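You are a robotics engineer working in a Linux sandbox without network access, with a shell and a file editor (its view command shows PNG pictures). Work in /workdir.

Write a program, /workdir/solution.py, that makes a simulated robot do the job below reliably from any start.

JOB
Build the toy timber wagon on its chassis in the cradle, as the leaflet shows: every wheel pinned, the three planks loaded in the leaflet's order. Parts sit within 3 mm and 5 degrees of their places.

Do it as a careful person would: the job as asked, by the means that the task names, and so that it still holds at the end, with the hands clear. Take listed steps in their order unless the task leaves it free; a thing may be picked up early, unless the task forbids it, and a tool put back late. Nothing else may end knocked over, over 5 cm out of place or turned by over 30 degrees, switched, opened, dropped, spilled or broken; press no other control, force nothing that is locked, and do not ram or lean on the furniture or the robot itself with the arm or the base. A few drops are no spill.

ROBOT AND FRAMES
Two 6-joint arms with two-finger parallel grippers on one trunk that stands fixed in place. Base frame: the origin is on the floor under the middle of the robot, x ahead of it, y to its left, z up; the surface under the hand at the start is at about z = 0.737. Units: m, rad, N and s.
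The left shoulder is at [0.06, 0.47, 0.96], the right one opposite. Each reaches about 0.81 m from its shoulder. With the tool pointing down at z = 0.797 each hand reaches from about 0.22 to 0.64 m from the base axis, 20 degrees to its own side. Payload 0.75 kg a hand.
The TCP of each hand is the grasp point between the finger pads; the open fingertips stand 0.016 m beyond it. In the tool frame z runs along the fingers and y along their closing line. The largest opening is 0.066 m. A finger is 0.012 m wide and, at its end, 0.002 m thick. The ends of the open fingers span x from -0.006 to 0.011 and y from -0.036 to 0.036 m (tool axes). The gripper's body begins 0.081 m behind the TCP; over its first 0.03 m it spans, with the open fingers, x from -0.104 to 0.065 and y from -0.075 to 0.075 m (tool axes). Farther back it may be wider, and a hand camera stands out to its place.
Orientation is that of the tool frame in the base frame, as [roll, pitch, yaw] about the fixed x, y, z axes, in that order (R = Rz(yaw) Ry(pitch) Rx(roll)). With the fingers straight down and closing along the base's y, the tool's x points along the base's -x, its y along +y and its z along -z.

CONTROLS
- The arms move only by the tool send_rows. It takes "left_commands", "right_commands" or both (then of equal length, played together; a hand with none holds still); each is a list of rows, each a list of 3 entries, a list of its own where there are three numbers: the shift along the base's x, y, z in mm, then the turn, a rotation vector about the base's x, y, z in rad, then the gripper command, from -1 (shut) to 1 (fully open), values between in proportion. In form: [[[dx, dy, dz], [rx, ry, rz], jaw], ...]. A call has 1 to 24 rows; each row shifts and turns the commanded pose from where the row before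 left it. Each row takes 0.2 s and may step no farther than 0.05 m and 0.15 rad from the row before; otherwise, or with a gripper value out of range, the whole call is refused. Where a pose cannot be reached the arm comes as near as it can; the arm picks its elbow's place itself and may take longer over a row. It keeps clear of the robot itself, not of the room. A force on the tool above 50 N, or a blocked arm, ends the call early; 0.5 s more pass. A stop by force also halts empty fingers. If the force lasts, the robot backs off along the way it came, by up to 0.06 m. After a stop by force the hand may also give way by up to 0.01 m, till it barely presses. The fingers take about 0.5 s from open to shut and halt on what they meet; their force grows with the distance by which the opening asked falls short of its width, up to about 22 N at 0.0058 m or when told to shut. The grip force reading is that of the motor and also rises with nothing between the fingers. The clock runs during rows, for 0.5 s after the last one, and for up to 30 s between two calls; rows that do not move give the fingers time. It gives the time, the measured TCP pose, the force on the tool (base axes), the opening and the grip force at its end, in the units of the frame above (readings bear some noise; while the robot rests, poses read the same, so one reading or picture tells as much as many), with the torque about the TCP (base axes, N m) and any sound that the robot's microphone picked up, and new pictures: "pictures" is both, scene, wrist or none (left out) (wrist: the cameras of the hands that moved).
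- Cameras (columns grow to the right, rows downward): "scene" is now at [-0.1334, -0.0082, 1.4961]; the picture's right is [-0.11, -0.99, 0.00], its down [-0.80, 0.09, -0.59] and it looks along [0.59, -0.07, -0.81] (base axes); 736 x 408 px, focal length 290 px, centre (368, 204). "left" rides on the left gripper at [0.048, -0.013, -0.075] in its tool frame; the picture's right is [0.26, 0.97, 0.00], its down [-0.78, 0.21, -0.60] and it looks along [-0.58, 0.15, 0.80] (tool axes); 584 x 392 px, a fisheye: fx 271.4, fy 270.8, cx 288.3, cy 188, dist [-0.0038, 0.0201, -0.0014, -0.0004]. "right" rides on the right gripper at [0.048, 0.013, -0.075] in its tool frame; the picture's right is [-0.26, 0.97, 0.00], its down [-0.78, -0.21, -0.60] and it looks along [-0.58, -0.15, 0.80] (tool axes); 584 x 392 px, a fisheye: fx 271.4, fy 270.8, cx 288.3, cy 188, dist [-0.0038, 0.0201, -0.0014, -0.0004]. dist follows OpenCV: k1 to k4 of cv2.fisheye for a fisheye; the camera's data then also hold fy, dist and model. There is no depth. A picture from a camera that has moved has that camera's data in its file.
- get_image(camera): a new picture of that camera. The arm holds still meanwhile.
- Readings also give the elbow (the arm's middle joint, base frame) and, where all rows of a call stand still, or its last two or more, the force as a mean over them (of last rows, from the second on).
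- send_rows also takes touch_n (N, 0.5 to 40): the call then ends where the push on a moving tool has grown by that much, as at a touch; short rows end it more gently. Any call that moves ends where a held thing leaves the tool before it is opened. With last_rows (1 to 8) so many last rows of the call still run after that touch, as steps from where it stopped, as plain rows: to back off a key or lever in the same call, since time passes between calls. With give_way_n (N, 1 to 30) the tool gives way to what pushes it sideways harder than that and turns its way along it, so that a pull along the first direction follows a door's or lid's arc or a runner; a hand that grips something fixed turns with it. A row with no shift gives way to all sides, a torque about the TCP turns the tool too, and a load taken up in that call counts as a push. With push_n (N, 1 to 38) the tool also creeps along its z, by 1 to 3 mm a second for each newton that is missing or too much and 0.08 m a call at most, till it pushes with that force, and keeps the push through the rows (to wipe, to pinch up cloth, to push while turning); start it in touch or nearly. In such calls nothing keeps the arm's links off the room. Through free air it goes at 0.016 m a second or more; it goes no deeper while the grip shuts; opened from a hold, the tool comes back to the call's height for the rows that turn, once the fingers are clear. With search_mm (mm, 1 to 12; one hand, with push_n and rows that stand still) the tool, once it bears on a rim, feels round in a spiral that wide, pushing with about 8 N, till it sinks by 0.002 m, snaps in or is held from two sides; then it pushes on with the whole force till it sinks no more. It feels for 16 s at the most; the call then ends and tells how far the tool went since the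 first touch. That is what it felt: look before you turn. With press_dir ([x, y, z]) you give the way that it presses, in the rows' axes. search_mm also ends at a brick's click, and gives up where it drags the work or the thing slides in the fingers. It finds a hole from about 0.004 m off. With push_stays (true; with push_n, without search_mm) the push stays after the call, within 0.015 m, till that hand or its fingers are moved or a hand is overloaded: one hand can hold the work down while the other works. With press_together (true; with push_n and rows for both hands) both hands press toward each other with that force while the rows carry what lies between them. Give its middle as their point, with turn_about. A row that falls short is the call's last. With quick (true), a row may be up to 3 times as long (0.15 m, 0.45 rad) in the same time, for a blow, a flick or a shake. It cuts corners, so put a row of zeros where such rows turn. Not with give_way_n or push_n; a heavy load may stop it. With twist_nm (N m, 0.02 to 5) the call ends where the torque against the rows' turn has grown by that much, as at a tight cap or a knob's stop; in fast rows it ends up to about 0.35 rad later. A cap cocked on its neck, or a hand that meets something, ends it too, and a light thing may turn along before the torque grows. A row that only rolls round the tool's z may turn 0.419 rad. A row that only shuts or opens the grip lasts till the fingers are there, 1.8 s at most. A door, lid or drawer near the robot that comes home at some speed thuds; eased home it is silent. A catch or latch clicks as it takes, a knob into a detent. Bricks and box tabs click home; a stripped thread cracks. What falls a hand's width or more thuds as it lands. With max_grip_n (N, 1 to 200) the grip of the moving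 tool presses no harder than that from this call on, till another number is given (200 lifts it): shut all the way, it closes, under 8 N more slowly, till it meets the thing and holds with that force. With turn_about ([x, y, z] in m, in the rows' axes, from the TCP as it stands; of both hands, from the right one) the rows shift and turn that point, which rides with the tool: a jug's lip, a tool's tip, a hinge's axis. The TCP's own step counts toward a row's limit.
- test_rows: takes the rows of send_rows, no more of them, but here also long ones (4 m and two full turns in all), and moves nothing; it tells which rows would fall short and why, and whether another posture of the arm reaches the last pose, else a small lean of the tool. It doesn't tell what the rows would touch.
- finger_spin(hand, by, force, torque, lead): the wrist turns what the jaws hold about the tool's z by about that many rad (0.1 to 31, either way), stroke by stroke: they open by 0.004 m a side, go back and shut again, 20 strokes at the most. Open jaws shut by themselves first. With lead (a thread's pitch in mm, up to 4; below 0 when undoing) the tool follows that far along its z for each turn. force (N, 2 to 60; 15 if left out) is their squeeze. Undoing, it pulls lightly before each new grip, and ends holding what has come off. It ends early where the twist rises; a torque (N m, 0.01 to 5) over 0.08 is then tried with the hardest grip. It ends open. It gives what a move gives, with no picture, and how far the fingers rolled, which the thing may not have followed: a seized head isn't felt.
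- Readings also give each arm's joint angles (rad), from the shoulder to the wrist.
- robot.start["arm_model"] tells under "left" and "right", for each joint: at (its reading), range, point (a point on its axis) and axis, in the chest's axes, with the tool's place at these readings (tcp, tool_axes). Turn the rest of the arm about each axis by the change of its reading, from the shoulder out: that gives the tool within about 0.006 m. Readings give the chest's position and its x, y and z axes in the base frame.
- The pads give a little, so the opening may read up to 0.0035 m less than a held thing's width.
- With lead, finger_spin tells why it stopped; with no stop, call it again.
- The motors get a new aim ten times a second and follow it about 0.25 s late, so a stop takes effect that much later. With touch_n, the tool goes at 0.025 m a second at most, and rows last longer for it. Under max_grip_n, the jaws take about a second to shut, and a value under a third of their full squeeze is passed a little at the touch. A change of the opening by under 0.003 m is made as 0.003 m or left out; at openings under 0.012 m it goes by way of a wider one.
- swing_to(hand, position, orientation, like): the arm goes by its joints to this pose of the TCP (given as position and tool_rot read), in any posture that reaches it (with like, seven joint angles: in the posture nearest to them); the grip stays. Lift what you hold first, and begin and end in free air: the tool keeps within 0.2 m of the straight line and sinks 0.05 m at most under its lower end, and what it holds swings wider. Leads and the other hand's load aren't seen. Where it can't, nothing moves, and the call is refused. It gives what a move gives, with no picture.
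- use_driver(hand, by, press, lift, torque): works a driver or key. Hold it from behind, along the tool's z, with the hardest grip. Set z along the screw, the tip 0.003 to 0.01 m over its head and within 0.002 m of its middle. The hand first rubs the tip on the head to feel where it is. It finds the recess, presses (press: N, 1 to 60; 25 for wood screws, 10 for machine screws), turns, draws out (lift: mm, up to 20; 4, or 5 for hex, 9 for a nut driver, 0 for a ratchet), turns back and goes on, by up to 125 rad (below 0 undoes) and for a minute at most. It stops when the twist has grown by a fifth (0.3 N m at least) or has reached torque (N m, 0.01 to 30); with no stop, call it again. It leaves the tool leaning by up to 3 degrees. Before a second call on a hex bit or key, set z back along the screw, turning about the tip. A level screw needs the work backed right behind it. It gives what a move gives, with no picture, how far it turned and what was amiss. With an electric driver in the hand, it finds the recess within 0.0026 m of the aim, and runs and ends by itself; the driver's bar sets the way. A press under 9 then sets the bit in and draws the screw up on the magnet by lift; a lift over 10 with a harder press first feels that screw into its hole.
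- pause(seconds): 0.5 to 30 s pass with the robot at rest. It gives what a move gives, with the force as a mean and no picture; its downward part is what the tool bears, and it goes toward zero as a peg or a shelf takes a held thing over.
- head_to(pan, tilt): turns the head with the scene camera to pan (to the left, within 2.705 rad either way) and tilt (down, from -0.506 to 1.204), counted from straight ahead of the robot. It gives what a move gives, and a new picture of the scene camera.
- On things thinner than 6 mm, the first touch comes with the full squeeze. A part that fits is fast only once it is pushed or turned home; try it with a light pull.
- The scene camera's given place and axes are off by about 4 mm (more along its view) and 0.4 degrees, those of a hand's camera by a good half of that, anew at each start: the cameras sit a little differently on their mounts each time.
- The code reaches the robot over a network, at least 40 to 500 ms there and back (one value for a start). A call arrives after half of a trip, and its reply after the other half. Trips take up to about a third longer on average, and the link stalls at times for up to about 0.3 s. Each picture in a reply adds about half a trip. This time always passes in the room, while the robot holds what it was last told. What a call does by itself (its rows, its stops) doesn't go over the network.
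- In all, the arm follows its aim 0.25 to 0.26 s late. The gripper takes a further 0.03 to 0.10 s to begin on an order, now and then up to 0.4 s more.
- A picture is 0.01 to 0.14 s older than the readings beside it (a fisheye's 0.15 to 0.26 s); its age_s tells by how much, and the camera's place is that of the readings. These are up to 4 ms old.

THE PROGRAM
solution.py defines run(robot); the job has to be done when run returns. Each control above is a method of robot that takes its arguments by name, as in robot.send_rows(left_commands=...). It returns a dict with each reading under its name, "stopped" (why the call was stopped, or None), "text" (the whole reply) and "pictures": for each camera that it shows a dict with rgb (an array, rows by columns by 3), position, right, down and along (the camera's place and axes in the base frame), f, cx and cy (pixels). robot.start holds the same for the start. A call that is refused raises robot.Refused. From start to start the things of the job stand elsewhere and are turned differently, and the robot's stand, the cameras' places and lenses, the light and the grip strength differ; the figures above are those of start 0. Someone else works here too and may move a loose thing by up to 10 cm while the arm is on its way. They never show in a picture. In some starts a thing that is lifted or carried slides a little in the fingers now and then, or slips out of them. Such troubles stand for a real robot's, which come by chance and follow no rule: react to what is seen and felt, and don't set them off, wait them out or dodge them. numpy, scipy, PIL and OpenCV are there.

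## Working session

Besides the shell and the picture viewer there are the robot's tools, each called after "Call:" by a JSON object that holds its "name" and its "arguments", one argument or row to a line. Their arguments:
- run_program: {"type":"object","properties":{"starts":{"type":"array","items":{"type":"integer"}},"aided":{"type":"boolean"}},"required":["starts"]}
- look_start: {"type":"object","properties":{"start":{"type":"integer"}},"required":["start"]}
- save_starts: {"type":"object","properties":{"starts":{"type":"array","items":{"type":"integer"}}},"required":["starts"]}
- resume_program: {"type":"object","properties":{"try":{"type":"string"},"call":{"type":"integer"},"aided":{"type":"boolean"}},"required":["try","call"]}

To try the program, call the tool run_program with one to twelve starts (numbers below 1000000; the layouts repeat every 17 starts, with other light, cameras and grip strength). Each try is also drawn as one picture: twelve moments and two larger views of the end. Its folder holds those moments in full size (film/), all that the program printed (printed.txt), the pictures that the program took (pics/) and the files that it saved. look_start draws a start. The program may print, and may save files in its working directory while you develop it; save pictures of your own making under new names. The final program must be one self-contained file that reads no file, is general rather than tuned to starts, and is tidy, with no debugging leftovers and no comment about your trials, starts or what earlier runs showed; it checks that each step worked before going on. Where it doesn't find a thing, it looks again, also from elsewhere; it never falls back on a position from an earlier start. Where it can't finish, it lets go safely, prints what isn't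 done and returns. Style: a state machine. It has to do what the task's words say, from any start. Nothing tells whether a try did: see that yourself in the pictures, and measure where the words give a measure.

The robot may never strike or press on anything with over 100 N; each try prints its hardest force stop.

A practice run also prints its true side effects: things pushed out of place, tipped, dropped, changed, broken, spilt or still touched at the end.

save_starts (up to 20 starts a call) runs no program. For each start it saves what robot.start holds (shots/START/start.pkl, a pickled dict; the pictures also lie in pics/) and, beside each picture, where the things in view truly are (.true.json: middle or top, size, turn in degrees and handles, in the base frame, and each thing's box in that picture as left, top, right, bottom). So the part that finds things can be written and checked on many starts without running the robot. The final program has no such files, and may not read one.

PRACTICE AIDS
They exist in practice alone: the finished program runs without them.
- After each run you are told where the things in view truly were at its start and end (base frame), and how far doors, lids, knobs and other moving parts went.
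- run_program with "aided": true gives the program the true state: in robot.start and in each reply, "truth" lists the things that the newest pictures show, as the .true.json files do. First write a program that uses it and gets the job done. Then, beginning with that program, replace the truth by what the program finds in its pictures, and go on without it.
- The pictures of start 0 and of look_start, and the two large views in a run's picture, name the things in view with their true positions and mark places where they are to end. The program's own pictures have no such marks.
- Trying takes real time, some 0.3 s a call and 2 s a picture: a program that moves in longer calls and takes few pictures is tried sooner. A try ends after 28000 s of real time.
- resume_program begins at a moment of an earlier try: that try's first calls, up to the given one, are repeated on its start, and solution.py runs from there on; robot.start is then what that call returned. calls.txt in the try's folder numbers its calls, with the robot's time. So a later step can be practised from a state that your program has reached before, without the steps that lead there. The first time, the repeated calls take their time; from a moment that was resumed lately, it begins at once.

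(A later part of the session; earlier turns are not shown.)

View /workdir/v/a.png

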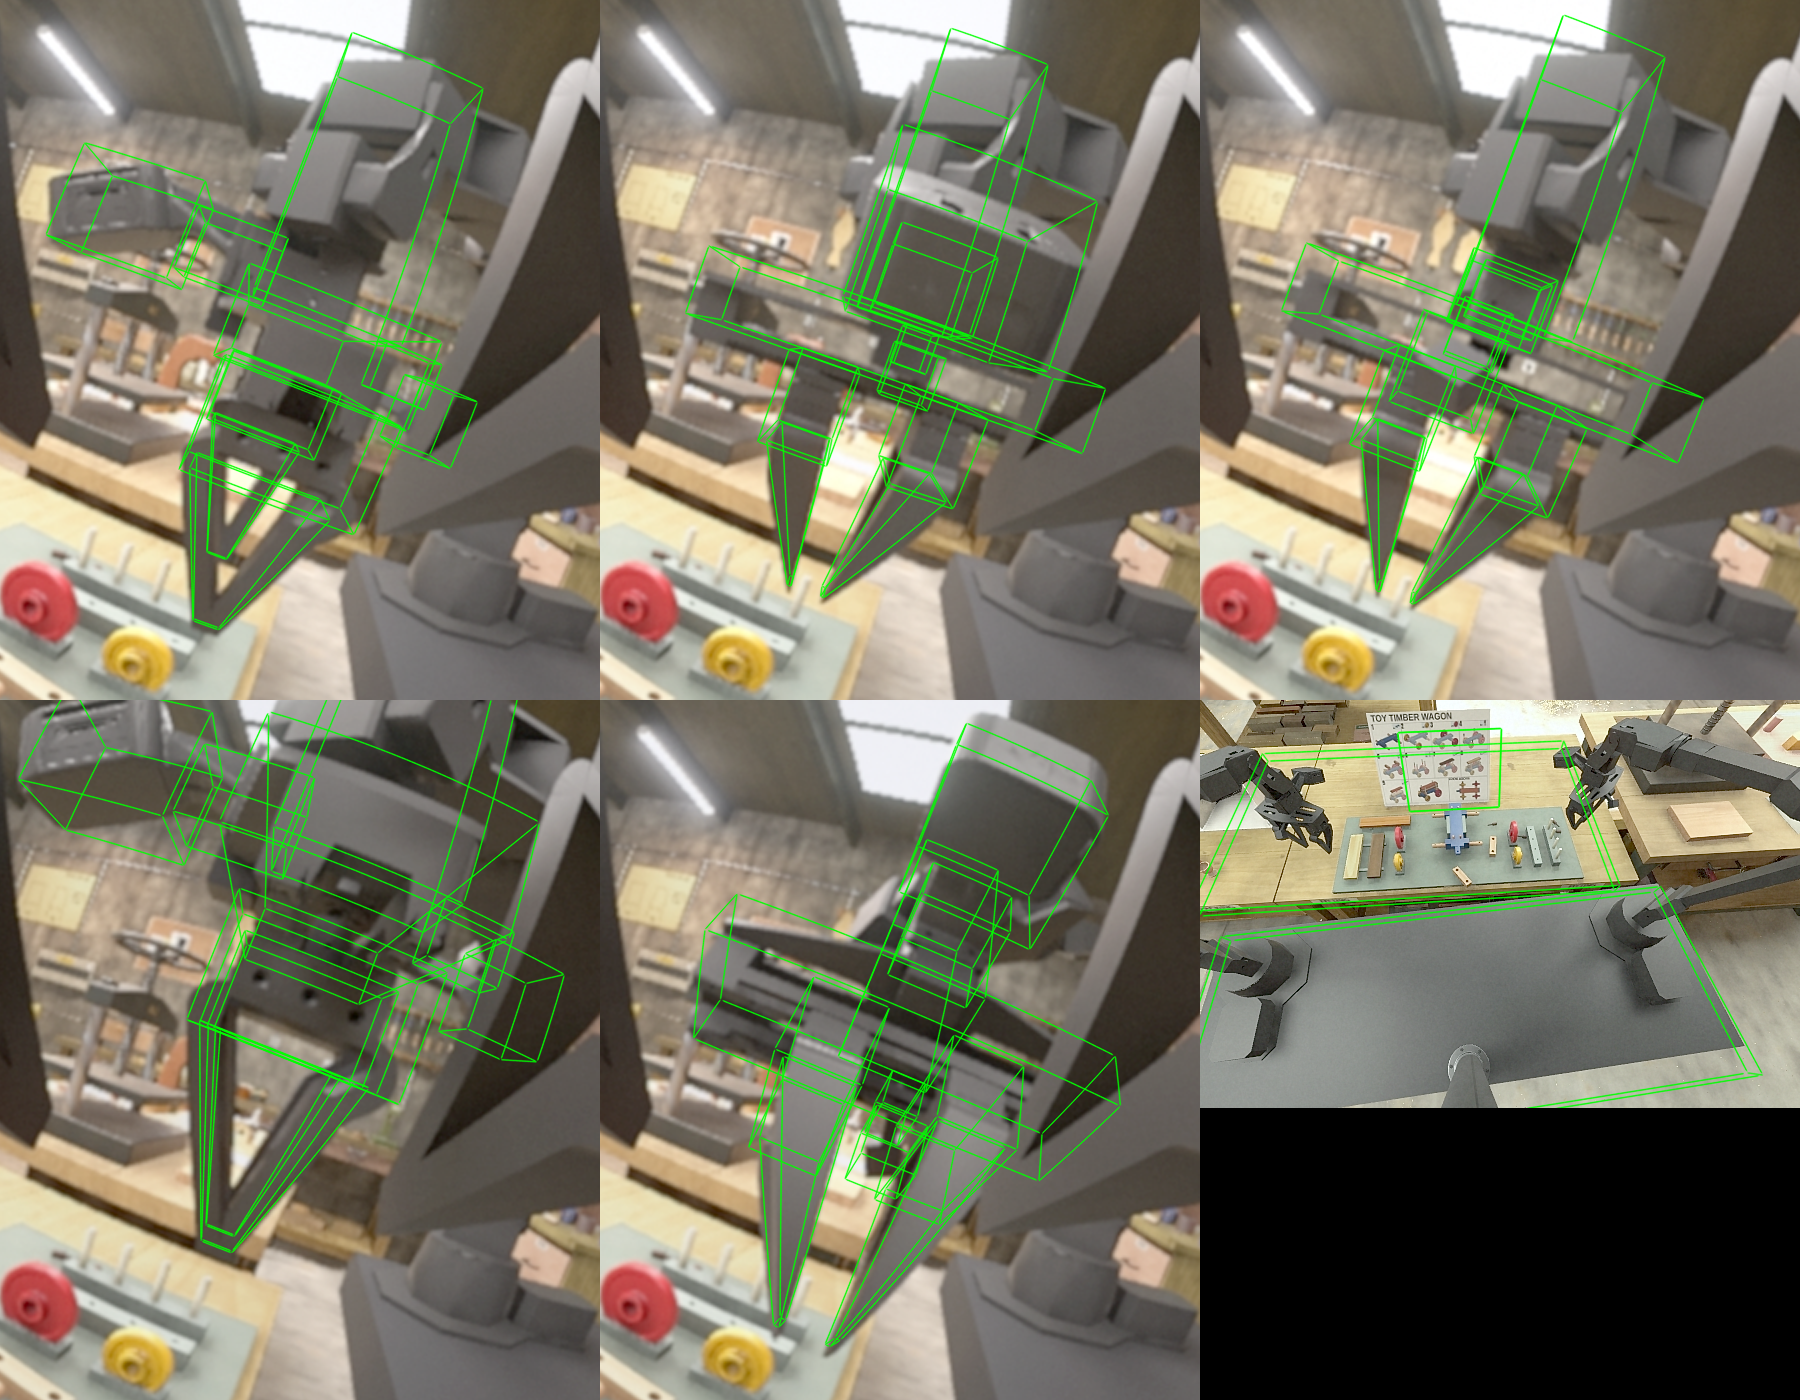

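```bash
cd /workdir && ls -la && wc -l src/*.py && cat src/00_head.py src/10_geom.py
```

```text
total 124
drwxr-xr-x 10 agent agent  4096 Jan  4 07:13 .
drwxr-xr-x 22 root  root   4096 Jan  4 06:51 ..
-rw-r--r--  1 agent agent  3060 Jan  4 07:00 ba0.py
-rw-r--r--  1 agent agent  2737 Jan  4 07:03 ba1.py
drwxr-xr-x  2 agent agent  4096 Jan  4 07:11 data
-rw-r--r--  1 agent agent  1060 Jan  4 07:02 dev.py
-rw-r--r--  1 agent agent  3093 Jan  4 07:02 dims.py
drwxr-xr-x  2 agent agent  4096 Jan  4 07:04 exp
-rw-r--r--  1 agent agent  1277 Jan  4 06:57 lay.py
-rw-r--r--  1 agent agent   837 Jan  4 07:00 mont.py
drwxr-xr-x  2 agent agent  4096 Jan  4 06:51 pics
drwxr-xr-x  7 agent agent  4096 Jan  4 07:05 runs
drwxr-xr-x 24 agent agent  4096 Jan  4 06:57 shots
-rw-r--r--  1 agent agent 13346 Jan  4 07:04 solution.py
drwxr-xr-x  2 agent agent  4096 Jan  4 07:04 src
drwxr-xr-x  3 agent agent  4096 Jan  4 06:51 start0
-rw-r--r--  1 agent agent  1102 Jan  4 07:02 t1.py
-rw-r--r--  1 agent agent  1412 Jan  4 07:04 t2.py
-rw-r--r--  1 agent agent  1156 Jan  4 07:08 t3.py
-rw-r--r--  1 agent agent   713 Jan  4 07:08 t4.py
-rw-r--r--  1 agent agent  1061 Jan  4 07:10 t5.py
-rw-r--r--  1 agent agent  1807 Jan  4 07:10 t6.py
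-rw-r--r--  1 agent agent  2864 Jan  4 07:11 t7.py
-rw-r--r--  1 agent agent  1429 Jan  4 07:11 t8.py
-rw-r--r--  1 agent agent  1250 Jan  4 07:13 t9.py
-rw-r--r--  1 agent agent   619 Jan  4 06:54 tr.py
drwxr-xr-x  2 agent agent  4096 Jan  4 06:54 v
   15 src/00_head.py
  172 src/10_geom.py
   68 src/20_model.py
  212 src/30_vision.py
   75 src/40_kin.py
  542 total
"""Builds the toy timber wagon on its chassis.

Lengths are in mm. The work frame is that of the jig board: its origin lies on the board between the
stands of the large wheels, x points to the leaflet, y to the left and z up.
"""
import itertools

import cv2
import numpy as np
from scipy.optimize import least_squares
from scipy.spatial.transform import Rotation

RNG = np.random.default_rng(0)
DEG = np.pi / 180
X, Y, Z = np.eye(3)


# ---------------------------------------------------------------- geometry

def pose(p=(0, 0, 0), R=None):
    T = np.eye(4)
    T[:3, 3] = p
    if R is not None:
        T[:3, :3] = R
    return T


def rot(v):
    return cv2.Rodrigues(np.asarray(v, float))[0]


def rotvec(R):
    return Rotation.from_matrix(R[:3, :3]).as_rotvec()


def turn(axis, degrees):
    return pose(R=rot(axis * degrees * DEG))


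def inv(T):
    return pose(-T[:3, 3] @ T[:3, :3], T[:3, :3].T)


def apply(T, P):
    return np.asarray(P) @ T[:3, :3].T + T[:3, 3]


def unit(v):
    return v / (np.linalg.norm(v, axis=-1, keepdims=True) + 1e-12)


def norm(v):
    return np.linalg.norm(v, axis=-1)


def angle(a, b):
    return np.arccos(np.clip(unit(a) @ unit(b), -1, 1)) / DEG


def from_twist(d):
    return pose(d[:3], rot(d[3:]))


def to_twist(T):
    return np.r_[T[:3, 3], rotvec(T)]


def swing(a, b):
    """The least rotation that takes direction a to direction b."""
    axis = np.cross(a, b)
    if norm(axis) < 1e-9:
        axis = np.cross(a, (0.6, 0.8, 0.1))
    return rot(unit(axis) * angle(a, b) * DEG)


def about(point, R):
    return pose(point - R @ point, R)


def blend(A, B, share):
    R = rot(rotvec(B[:3, :3] @ A[:3, :3].T) * share) @ A[:3, :3]
    return pose(A[:3, 3] + (B[:3, 3] - A[:3, 3]) * share, R)


def along(a, b, step):
    """Evenly spread points on a segment, with its direction at each."""
    n = int(np.clip(norm(b - a) / step + 0.5, 1, 60))
    return a + np.outer((np.arange(n) + 0.5) / n, b - a), np.tile(unit(b - a), (n, 1))


class Block:
    """A convex solid with six faces. Its corners are numbered by the bits of their x, y and z side."""
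    FACES = np.array([(0, 1, 3, 2), (4, 6, 7, 5), (0, 4, 5, 1), (2, 3, 7, 6), (0, 2, 6, 4), (1, 5, 7, 3)])
    EDGES = [(i, i | bit) for i in range(8) for bit in (1, 2, 4) if not i & bit]

    def __init__(self, paint, corners):
        self.paint, self.corners = paint, np.asarray(corners, float)
        self.centre = self.corners.mean(0)
        self.radius = norm(self.corners - self.centre).max()
        quads = self.corners[self.FACES]
        normals = unit(np.cross(quads[:, 2] - quads[:, 0], quads[:, 3] - quads[:, 1]))
        self.normals = normals * np.sign((normals * (quads.mean(1) - self.centre)).sum(1))[:, None]
        self.offsets = (self.normals * quads.mean(1)).sum(1)

    def hit(self, eye, rays):
        slope = rays @ self.normals.T
        t = (self.offsets - self.normals @ eye) / np.where(slope == 0, 1e-12, slope)
        enter = np.where(slope < 0, t, -np.inf)
        near, far = enter.max(1), np.where(slope >= 0, t, np.inf).min(1)
        return np.where((near < far) & (near > 0), near, np.inf), self.normals[enter.argmax(1)]

    def outline(self, eye, step):
        return [along(self.corners[i], self.corners[j], step) for i, j in self.EDGES]

    def distance(self, P):
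        d = P @ self.normals.T - self.offsets
        return norm(np.maximum(np.maximum(d[..., ::2], d[..., 1::2]), 0)) + np.minimum(d.max(-1), 0)


class Cone:
    """A cone frustum from point a with radius ra to point b with radius rb."""

    def __init__(self, paint, a, b, ra, rb):
        self.paint, self.a, self.b, self.ra, self.rb = paint, np.asarray(a, float), np.asarray(b, float), ra, rb
        self.length, self.axis = norm(self.b - self.a), unit(self.b - self.a)
        self.taper = (rb - ra) / self.length
        self.centre, self.radius = (self.a + self.b) / 2, np.hypot(self.length / 2, max(ra, rb))

    def hit(self, eye, rays):
        h, dh = (eye - self.a) @ self.axis, rays @ self.axis + 1e-12
        side, dside = eye - self.a - h * self.axis, rays - np.outer(dh, self.axis)
        r, dr = self.ra + self.taper * h, self.taper * dh
        qa, qb = (dside ** 2).sum(1) - dr ** 2 + 1e-12, dside @ side - r * dr
        root = qb ** 2 - qa * (side @ side - r ** 2)
        t = (-qb - np.sqrt(np.maximum(root, 0))) / qa
        normal = unit(unit(side + t[:, None] * dside) - self.taper * self.axis)
        t = np.where((root > 0) & (t > 0) & (abs(h + t * dh - self.length / 2) <= self.length / 2), t, np.inf)
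        if not 0 < h < self.length:
            level, rim, way = (0, self.ra, -1) if h <= 0 else (self.length, self.rb, 1)
            cap = (level - h) / dh
            on = (cap > 0) & (norm(side + cap[:, None] * dside) < rim)
            t[on], normal[on] = cap[on], way * self.axis
        return t, normal

    def outline(self, eye, step):
        h = (eye - self.a) @ self.axis
        side = eye - self.a - h * self.axis + 1e-6 * np.cross(self.axis, (0.6, 0.8, 0.1))
        u = unit(side)
        v = np.cross(self.axis, u)
        lines = []
        for middle, r in ((self.a, self.ra), (self.b, self.rb))[int(self.length < 0.3):]:
            n = int(np.clip(2 * np.pi * r / step, 8, 90))
            c, s = np.cos(np.arange(n) * 2 * np.pi / n)[:, None], np.sin(np.arange(n) * 2 * np.pi / n)[:, None]
            lines.append((middle + r * (c * u + s * v), c * v - s * u))
        c = (self.ra + self.taper * h) / norm(side)
        if abs(c) < 1 and self.length > 0.5 * step:
            for s in (np.sqrt(1 - c * c), -np.sqrt(1 - c * c)):
                lines.append(along(self.a + self.ra * (c * u + s * v), self.b + self.rb * (c * u + s * v), step))
        return lines

    def distance(self, P):
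        h = (P - self.a) @ self.axis
        out = norm(P - self.a - h[..., None] * self.axis) - self.ra - self.taper * np.clip(h, 0, self.length)
        over = abs(h - self.length / 2) - self.length / 2
        return np.hypot(np.maximum(out, 0), np.maximum(over, 0)) + np.minimum(np.maximum(out, over), 0)


def box(paint, xs, ys, zs, scale=1.0):
    return [Block(paint, np.array(list(itertools.product(xs, ys, zs))) * scale)]


def lathe(paint, origin, axis, profile, scale=1.0):
    """Turned solids from a profile of (place along the axis, radius) pairs."""
    return [Cone(paint, (origin + axis * h0) * scale, (origin + axis * h1) * scale, r0 * scale, r1 * scale)
            for (h0, r0), (h1, r1) in zip(profile, profile[1:]) if h1 > h0]


def hole(origin, axis, radius, scale):
    return lathe("hole", origin, axis, [(-0.1, radius), (0.05, radius)], scale)


class Body:
    def __init__(self, name, solids, place=None):
        self.name, self.solids, self.pose = name, solids, place

    def moved(self, place):
        return Body(self.name, self.solids, place)
```

```bash
cd /workdir && cat src/20_model.py src/30_vision.py src/40_kin.py
```

```text
# ---------------------------------------------------------------- models of the kit and the hand
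# The kit's sizes are those of its drawing; one scale, measured at the start, applies to all of them.

LENS_CIRCLE = 290
COLOURS = {"room": (120, 110, 100), "robot": (40, 38, 38), "finger": (42, 40, 38), "board": (125, 145, 130),
           "fixture": (145, 162, 155), "bench": (205, 170, 110), "paper": (225, 220, 215), "blue": (80, 115, 200),
           "wood": (235, 190, 145), "hole": (45, 35, 30), "yellow": (240, 190, 40), "red": (205, 45, 50),
           "pin": (110, 72, 62), "stake": (235, 228, 210), "dark": (125, 88, 70), "pale": (240, 215, 160),
           "reddish": (210, 120, 75)}
PAINT = {name: number for number, name in enumerate(COLOURS)}
TINTS = np.log(np.array(list(COLOURS.values())) + 14.0) @ np.array([(0.3, 1, 0), (0.5, -1, -1), (0.2, 0, 1)])
TINT_WEIGHT = np.array([0.45, 1, 1])

AXLES = ((-38, 32), (98, 40))
AXLE_END, SHOULDER, PIN_HOLE, DECK, STAKE_HOLE = 89, 42, 78, 66, 28.5
RACK_X, PIN_RACK, STAKE_RACK, RACK_TOP = (-115, -70, -25, 20), -275, -340, 24
BOARD_X, BOARD_Y, BENCH = (-185, 155), (-430, 430), -12
ORIGIN = np.zeros(3)
TIP = 16


def chassis_solids(s):
    solids = box("blue", (-72, 132), (-22, 22), (52, DECK), s) + box("blue", (-102, -72), (-8, 8), (54, 64), s)
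    solids += hole((-93, 0, 64), Z, 3, s)
    for x, z in AXLES:
        solids += box("blue", (x - 11, x + 11), (-SHOULDER, SHOULDER), (z - 11, 52), s)
        for side in (1, -1):
            solids += lathe("wood", (x, 0, z), side * Y, [(SHOULDER, 7), (AXLE_END - 4, 7), (AXLE_END, 4.8)], s)
            solids += hole((x, side * PIN_HOLE, z + 7), Z, 2.5, s)
            solids += lathe("wood", (x, side * 12, DECK), Z, [(0, 4), (8, 4), (12, 2.8)], s)
    return solids


def jig_solids(s):
    solids = box("board", BOARD_X, BOARD_Y, (BENCH, 0), s) + box("fixture", (-18, 78), (-22, 22), (0, 52), s)
    for side in (1, -1):
        solids += box("fixture", (-10, 70), (side * 22.5, side * 34), (0, 62), s)
        for x, half in ((-100, 33), (0, 36.6)):
            solids += box("fixture", (x - half, x + half), (side * 190, side * 220), (0, 12), s)
    for y in (PIN_RACK, STAKE_RACK):
        solids += box("fixture", (-133, 38), (y - 13, y + 13), (0, RACK_TOP), s)
    for x in RACK_X:
        solids += hole((x, PIN_RACK, RACK_TOP), Z, 2.7, s) + hole((x, STAKE_RACK, RACK_TOP), Z, 5.3, s)
    return solids


def finger_solids(gap, paint="robot", grow=0.0):
    sections = ((-45, (-22.4, 21.2), (5.7, 27.4)), (TIP + grow, (-1.2, 8.8), (0, 1.5)))
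    return [Block(paint, [(xs[i] + grow * (2 * i - 1), side * (gap / 2 + ys[j] + grow * (2 * j - 1)), z)
                          for i in (0, 1) for j in (0, 1) for z, xs, ys in sections]) for side in (1, -1)]


def palm_solids(gap):
    """The roots of the fingers and the rail that they run on."""
    solids = box("robot", (-27, 27), (-75, 75), (-103, -78))
    for side in (1, -1):
        solids += box("robot", (-25, 29), (side * (gap / 2 + 4.5), side * (gap / 2 + 30)), (-78, -44))
    return solids


def housing_solids(side):
    """The two cameras on a hand, and its motors up to the wrist."""
    return (box("robot", (42, 65), (side * 3, side * 27), (-95, -69))
            + box("robot", (27, 50), (side * 3, side * 18), (-103, -85))
            + box("robot", (-104, -55), (-22, 22), (-133, -95)) + box("robot", (-55, -20), (-15, 15), (-125, -100))
            + box("robot", (-25, 32), (-20, 20), (-215, -103)))


# ---------------------------------------------------------------- fitting models to pictures

class View:
    """A picture, its lens and the pose of its camera in the work frame."""

    def __init__(self, picture):
        self.rgb = np.asarray(picture["rgb"], np.float32)
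        self.focal = np.array([picture["f"], picture.get("fy", picture["f"])])
        self.middle = np.array([picture["cx"], picture["cy"]]) - 0.5
        self.dist = picture["dist"] if picture.get("model") == "fisheye" else None
        axes = np.array([picture["right"], picture["down"], picture["along"]]).T
        self.told = pose(np.array(picture["position"]) * 1000, Rotation.from_matrix(axes).as_matrix())
        self.pose = self.told
        self.hand = []
        r, g, b = np.moveaxis(np.log(self.rgb + 14), 2, 0)
        self.tint = np.dstack([0.3 * r + 0.5 * g + 0.2 * b, r - g, b - g])
        self.blurs = {}

    def soft(self, sigma):
        if sigma not in self.blurs:
            self.blurs[sigma] = cv2.GaussianBlur(self.tint, (0, 0), sigma)
        return self.blurs[sigma]

    def bend(self, t):
        k, s = self.dist, t * t
        return 1 + s * (k[0] + s * (k[1] + s * (k[2] + s * k[3])))

    def pixels(self, points):
        P = (points - self.pose[:3, 3]) @ self.pose[:3, :3]
        if self.dist is None:
            return self.middle + self.focal * P[..., :2] / np.maximum(P[..., 2:], 1e-3)
        r = norm(P[..., :2]) + 1e-9
        t = np.minimum(np.arctan2(r, P[..., 2]), 1.7)
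        return self.middle + self.focal * P[..., :2] * (t * self.bend(t) / r)[..., None]

    def rays(self, pixels):
        xy = (pixels - self.middle) / self.focal
        r = norm(xy)[..., None] + 1e-9
        t = np.arctan(r) if self.dist is None else r / self.bend(r / self.bend(r / self.bend(r)))
        return np.concatenate([xy / r * np.sin(t), np.cos(t)], -1) @ self.pose[:3, :3].T

    def on_level(self, pixels, z):
        rays = self.rays(pixels)
        return self.pose[:3, 3] + rays * ((z - self.pose[2, 3]) / np.minimum(rays[..., 2], -1e-3))[..., None]

    def shows(self, pixels, margin=4):
        size = np.array(self.rgb.shape[1::-1])
        inside = ((pixels > margin) & (pixels < size - 1 - margin)).all(-1)
        return inside if self.dist is None else inside & (norm(pixels - self.middle) < LENS_CIRCLE - margin)


def sample(image, pixels):
    grid = np.asarray(pixels, np.float32)
    if grid.ndim == 2:
        return sample(image, grid[None])[0]
    return cv2.remap(image, grid, None, cv2.INTER_LINEAR, borderMode=cv2.BORDER_REPLICATE)


def cast(eye, rays, bodies):
    """What each ray meets first: its distance, paint, surface normal and the number of the body."""
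    depth, normal = np.full(len(rays), np.inf), np.zeros((len(rays), 3))
    paint, owner = np.full(len(rays), PAINT["room"]), np.full(len(rays), -1)
    for number, body in enumerate(bodies):
        start, local = apply(inv(body.pose), eye), rays @ body.pose[:3, :3]
        for solid in body.solids:
            to = solid.centre - start
            graze = to @ to - solid.radius ** 2
            near = np.flatnonzero(local @ to > (np.sqrt(graze) if graze > 0 else -np.inf))
            if len(near):
                t, n = solid.hit(start, local[near])
                first = t < depth[near]
                i = near[first]
                depth[i], normal[i] = t[first], n[first] @ body.pose[:3, :3].T
                paint[i], owner[i] = PAINT[solid.paint], number
    return depth, paint, normal, owner


class Edges:
    """Points on the edges of some bodies that a view should show, with the step in colour at each."""

    def __init__(self, view, bodies, others, spacing=4.0):
        eye, self.view = view.pose[:3, 3], view
        points, tangents, source = [], [], []
        for number, body in enumerate(bodies):
            start = apply(inv(body.pose), eye)
            for piece, solid in enumerate(body.solids):
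                step = spacing * max(norm(solid.centre - start), solid.radius) / view.focal[0]
                P, D = map(np.concatenate, zip(*solid.outline(start, step)))
                points.append(apply(body.pose, P))
                tangents.append(D @ body.pose[:3, :3].T)
                source.append(np.tile((number, piece), (len(P), 1)))
        P, D, source = map(np.concatenate, (points, tangents, source))
        keep = view.shows(view.pixels(P))
        P, D, source = P[keep], D[keep], source[keep]
        uv, far = view.pixels(P), norm(P - eye)
        across = unit(view.pixels(P + 0.05 * D) - uv)[:, ::-1] * (1, -1)
        rays = view.rays((uv + np.array([-0.6, 0.6, -2.5, 2.5])[:, None, None] * across).reshape(-1, 2))
        found = cast(eye, np.vstack([rays, unit(P - eye)]), list(bodies) + list(others) + view.hand)
        depth, paint, normal, owner = (a.reshape(5, len(P), *a.shape[1:]) for a in found)
        crease = paint[0] == paint[1]
        step = TINTS[paint[1]] - TINTS[paint[0]]
        step[:, 0] += 0.5 * (np.maximum(normal[1, :, 2], 0) - np.maximum(normal[0, :, 2], 0))
        mine = ((owner[:2] >= 0) & (owner[:2] < len(bodies))).any(0)
        keep = mine & (depth[4] > far - 1.5) & (paint[:4] != PAINT["robot"]).all(0)
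        keep &= ~crease | ((abs(step[:, 0]) > 0.2) & ((normal[0] * normal[1]).sum(1) < 0.5))
        keep &= (paint[:2] != PAINT["room"]).all(0) & ((paint[0] == paint[2]) | (paint[1] == paint[3]))
        step *= TINT_WEIGHT
        trust = np.clip(norm(step) / 0.35, 0.3, 1) * np.where(crease, 0.7, 1)
        self.points, self.across, self.source, self.trust = P[keep], across[keep], source[keep], trust[keep]
        self.probe = (unit(step) * TINT_WEIGHT / np.clip(norm(step), 0.2, 0.7)[:, None])[keep]

    def slopes(self, frame):
        """How the points move in the picture under a small twist of the frame that carries them."""
        uv = self.view.pixels(self.points)
        axes, arm = frame[:3, :3].T, self.points - frame[:3, 3]
        moves = [(a, 1e-2) for a in axes] + [(np.cross(a, arm), 1e-4) for a in axes]
        return uv, np.stack([(self.view.pixels(self.points + m * e) - uv) / e for m, e in moves], -1)

    def agreement(self, uv, width, pick=slice(None)):
        """How well the expected steps show at these sets of pixels, from 0 to 1."""
        image, reach = self.view.soft(max(0.5 * width, 0.7)), width * self.across[pick]
        step = ((sample(image, uv + reach) - sample(image, uv - reach)) * self.probe[pick]).sum(-1)
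        return np.clip(step, -0.3, 0.8) @ self.trust[pick] / (0.8 * self.trust[pick].sum())

    def match(self, uv, reach):
        """The distance across each edge to the step in the picture that fits it, and a weight for it."""
        t = np.arange(-reach - 2, reach + 2.01, 0.5)
        line = uv[:, None] + t[:, None] * self.across[:, None]
        beside = self.across[:, None, ::-1] * (1, -1)
        rgb, tint = (sum(sample(im, line + k * beside) for k in (-1, 0, 1)) / 3
                     for im in (self.view.rgb, self.view.tint))
        slope = norm(rgb[:, 4:] + rgb[:, 3:-1] - rgb[:, 1:-3] - rgb[:, :-4])
        fit = ((tint[:, 6:] - tint[:, :-6]) * self.probe[:, None]).sum(-1)
        before, here, after, t = slope[:, :-2], slope[:, 1:-1], slope[:, 2:], t[3:-3]
        merit = np.clip(fit, 0, 0.8) * (here >= before) * (here > after) * (here > 9)
        i, j = np.arange(len(uv)), (merit * np.exp(-0.7 * (t / reach) ** 2)).argmax(1)
        bow = np.minimum(before[i, j] - 2 * here[i, j] + after[i, j], -1e-6)
        offset = t[j] + np.clip(0.25 * (before[i, j] - after[i, j]) / bow, -0.25, 0.25)
        return offset, self.trust * np.clip((merit[i, j] - 0.08) / 0.2, 0, 1)


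class Fit:
    """Moves a group of bodies rigidly until their edges lie on those in the views.

    The spread says how far the group may be off (mm and degrees) along and about the axes of the frame.
    The result is the motion, the share of the edges that were found, and the covariance of the twist.
    """

    def __init__(self, views, bodies, others, frame, spread, spacing=4.0):
        self.views, self.bodies, self.others, self.frame, self.spacing = views, bodies, others, frame, spacing
        self.spread = np.asarray(spread, float) * (1, 1, 1, DEG, DEG, DEG)
        self.twist, self.found, self.count, self.cov = np.zeros(6), 0.0, 0, np.diag(self.spread ** 2)
        self.score, self.rms = 0.0, np.inf

    @property
    def motion(self):
        return self.frame @ from_twist(self.twist) @ inv(self.frame)

    def edges(self, spacing):
        motion = self.motion
        sets = [Edges(v, [b.moved(motion @ b.pose) for b in self.bodies], self.others, spacing) for v in self.views]
        pivot = pose(apply(self.frame, self.twist[:3]), self.frame[:3, :3])
        return [(e, *e.slopes(pivot)) for e in sets if len(e.points) > 5]

    def advance(self, d):
        self.twist = np.r_[self.twist[:3] + d[:3], rotvec(rot(d[3:]) @ rot(self.twist[3:]))]

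    def search(self, tries=500):
        """Finds the rough place by drawing twists, ever closer around the best ones."""
        sets, mean, cov = self.edges(1.5 * self.spacing), np.zeros(6), np.diag(self.spread ** 2)
        if not sets:
            return self
        picks = [RNG.permutation(len(uv))[:260] for _, uv, _ in sets]
        for _ in range(10):
            blur = np.sqrt(np.median(np.einsum("nij,jk,nik->n", sets[0][2], cov, sets[0][2])))
            width = min((1.5, 2.5, 4.0, 7.0), key=lambda w: abs(np.log(w / (0.45 * blur + 0.1))))
            d = RNG.multivariate_normal(mean, cov, tries)
            d[0] = mean
            score = np.mean([e.agreement(uv[i] + np.moveaxis(J[i] @ d.T, 2, 0), width, i)
                             for (e, uv, J), i in zip(sets, picks)], 0)
            best = d[np.argsort(0.004 * (((d + self.twist) / self.spread) ** 2).sum(1) - score)[:tries // 25]]
            mean = best[:len(best) // 2].mean(0)
            cov = 0.85 * (best - mean).T @ (best - mean) / len(best) + 0.15 * cov
            if blur < 2:
                break
        self.advance(mean)
        return self

    def refine(self, reaches=(5, 2.5)):
        """Least squares on the distances between the model's edges and the picture's."""
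        for reach in reaches:
            sets, d = self.edges(self.spacing), np.zeros(6)
            if not sets:
                self.found = self.count = 0
                return self
            A = np.vstack([np.einsum("ni,nij->nj", e.across, J) for e, _, J in sets])
            for band in (reach, 0.6 * reach):
                offset, weight = map(np.concatenate, zip(*[e.match(uv + J @ d, reach) for e, uv, J in sets]))
                offset += A @ d
                for _ in range(5):
                    w = weight / (1 + ((offset - A @ d) / (0.6 * band)) ** 2) ** 2
                    H = (A.T * w) @ A + np.diag(self.spread ** -2)
                    d = np.linalg.solve(H, (A.T * w) @ offset - self.twist / self.spread ** 2)
            good = (abs(offset - A @ d) < 1.2) * weight
            self.count, self.found = good.sum(), good.sum() / sum(e.trust.sum() for e, _, _ in sets)
            self.rms = np.sqrt(good @ (offset - A @ d) ** 2 / (good.sum() + 1e-9))
            self.score = np.mean([e.agreement(uv + J @ d, 1.5) for e, uv, J in sets])
            self.cov = np.linalg.inv(H)
            self.advance(d)
        return self


# ---------------------------------------------------------------- the arms' kinematics

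JOINTS = [0, 1, 3, 4, 5, 6]


def spin(axis, a):
    """Rotations about the y (1) or z (2) axis by an array of angles."""
    i, j = (axis + 1) % 3, (axis + 2) % 3
    R = np.zeros(np.shape(a) + (3, 3))
    R[..., axis, axis] = 1
    R[..., i, i] = R[..., j, j] = np.cos(a)
    R[..., j, i], R[..., i, j] = np.sin(a), -np.sin(a)
    return R


class Chain:
    """Waist, shoulder, elbow and a ball wrist. With all angles zero the arm points straight up."""
    AXES = (2, 1, 1, 2, 1, 2)

    def __init__(self, model, chest):
        T, points, axes = pose(np.array(chest) * 1000), [], []
        for j in JOINTS:
            point, axis = np.array(model["point"][j]) * 1000, unit(np.array(model["axis"][j]))
            points.append(apply(T, point))
            axes.append(T[:3, :3] @ axis)
            T = T @ about(point, rot(-axis * model["at"][j]))
        self.signs = np.array([np.sign(axis[i]) for axis, i in zip(axes, self.AXES)])
        self.low, self.high = np.sort(np.array(model["range"])[JOINTS] * self.signs[:, None]).T
        self.shoulder, self.upper = points[1], (points[2] - points[1]) * (1, 0, 1)
        self.fore = norm(points[4] - points[2])
        self.hand = norm(apply(T, np.array(model["tcp"]) * 1000) - points[4])

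    def links(self, q):
        """The rotation after each joint, and the places of the elbow, the wrist and the TCP."""
        R = list(itertools.accumulate((spin(axis, q[..., j]) for j, axis in enumerate(self.AXES)), np.matmul))
        elbow = self.shoulder + R[1] @ self.upper
        wrist = elbow + R[2][..., 2] * self.fore
        return R, elbow, wrist, wrist + R[5][..., 2] * self.hand

    def forward(self, q):
        R, _, _, tcp = self.links(q)
        T = np.zeros(q.shape[:-1] + (4, 4))
        T[..., :3, :3], T[..., :3, 3], T[..., 3, 3] = R[5], tcp, 1
        return T

    def jacobian(self, q):
        R, elbow, wrist, tcp = self.links(q)
        axes = np.array([r[:, i] for r, i in zip(R, self.AXES)])
        pivots = np.array([self.shoulder, self.shoulder, elbow, wrist, wrist, wrist])
        return np.vstack([np.cross(axes, tcp - pivots).T, axes.T])

    def inverse(self, T):
        """Joint angles for tool poses, elbow up and wrist bent forward, and the reach left to spare."""
        to = T[..., :3, 3] - T[..., :3, 2] * self.hand - self.shoulder
        upper, far = norm(self.upper), norm(to)
        crank = np.arctan2(self.upper[0], self.upper[2])
        bend = np.arccos(np.clip((far ** 2 - upper ** 2 - self.fore ** 2) / (2 * upper * self.fore), -1, 1))
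        lean = np.arccos(to[..., 2] / far) - np.arctan2(self.fore * np.sin(bend), upper + self.fore * np.cos(bend))
        waist = np.arctan2(to[..., 1], to[..., 0])
        W = np.swapaxes(spin(2, waist) @ spin(1, lean + bend), -1, -2) @ T[..., :3, :3]
        q = np.stack([waist, lean - crank, bend + crank, np.arctan2(W[..., 1, 2], W[..., 0, 2]),
                      np.arccos(np.clip(W[..., 2, 2], -1, 1)), np.arctan2(W[..., 2, 1], -W[..., 2, 0])], -1)
        return q, upper + self.fore - far

    def read(self, reply, side):
        """The joint angles of a reply, sharpened by the TCP's position, which is given more finely."""
        q = np.array(reply[side + "_joint angles"])[JOINTS] * self.signs
        T = self.forward(q)
        R = Rotation.from_euler("xyz", reply[side + "_tool_rot"]).as_matrix()
        miss = np.r_[np.array(reply[side + "_position"]) * 1000 - T[:3, 3], rotvec(R @ T[:3, :3].T)]
        weight = np.array([1e-2, 1e-2, 1e-2, 1, 1, 1])
        J = self.jacobian(q) * weight[:, None]
        return q + np.linalg.solve(J.T @ J + np.eye(6), J.T @ (miss * weight))
```

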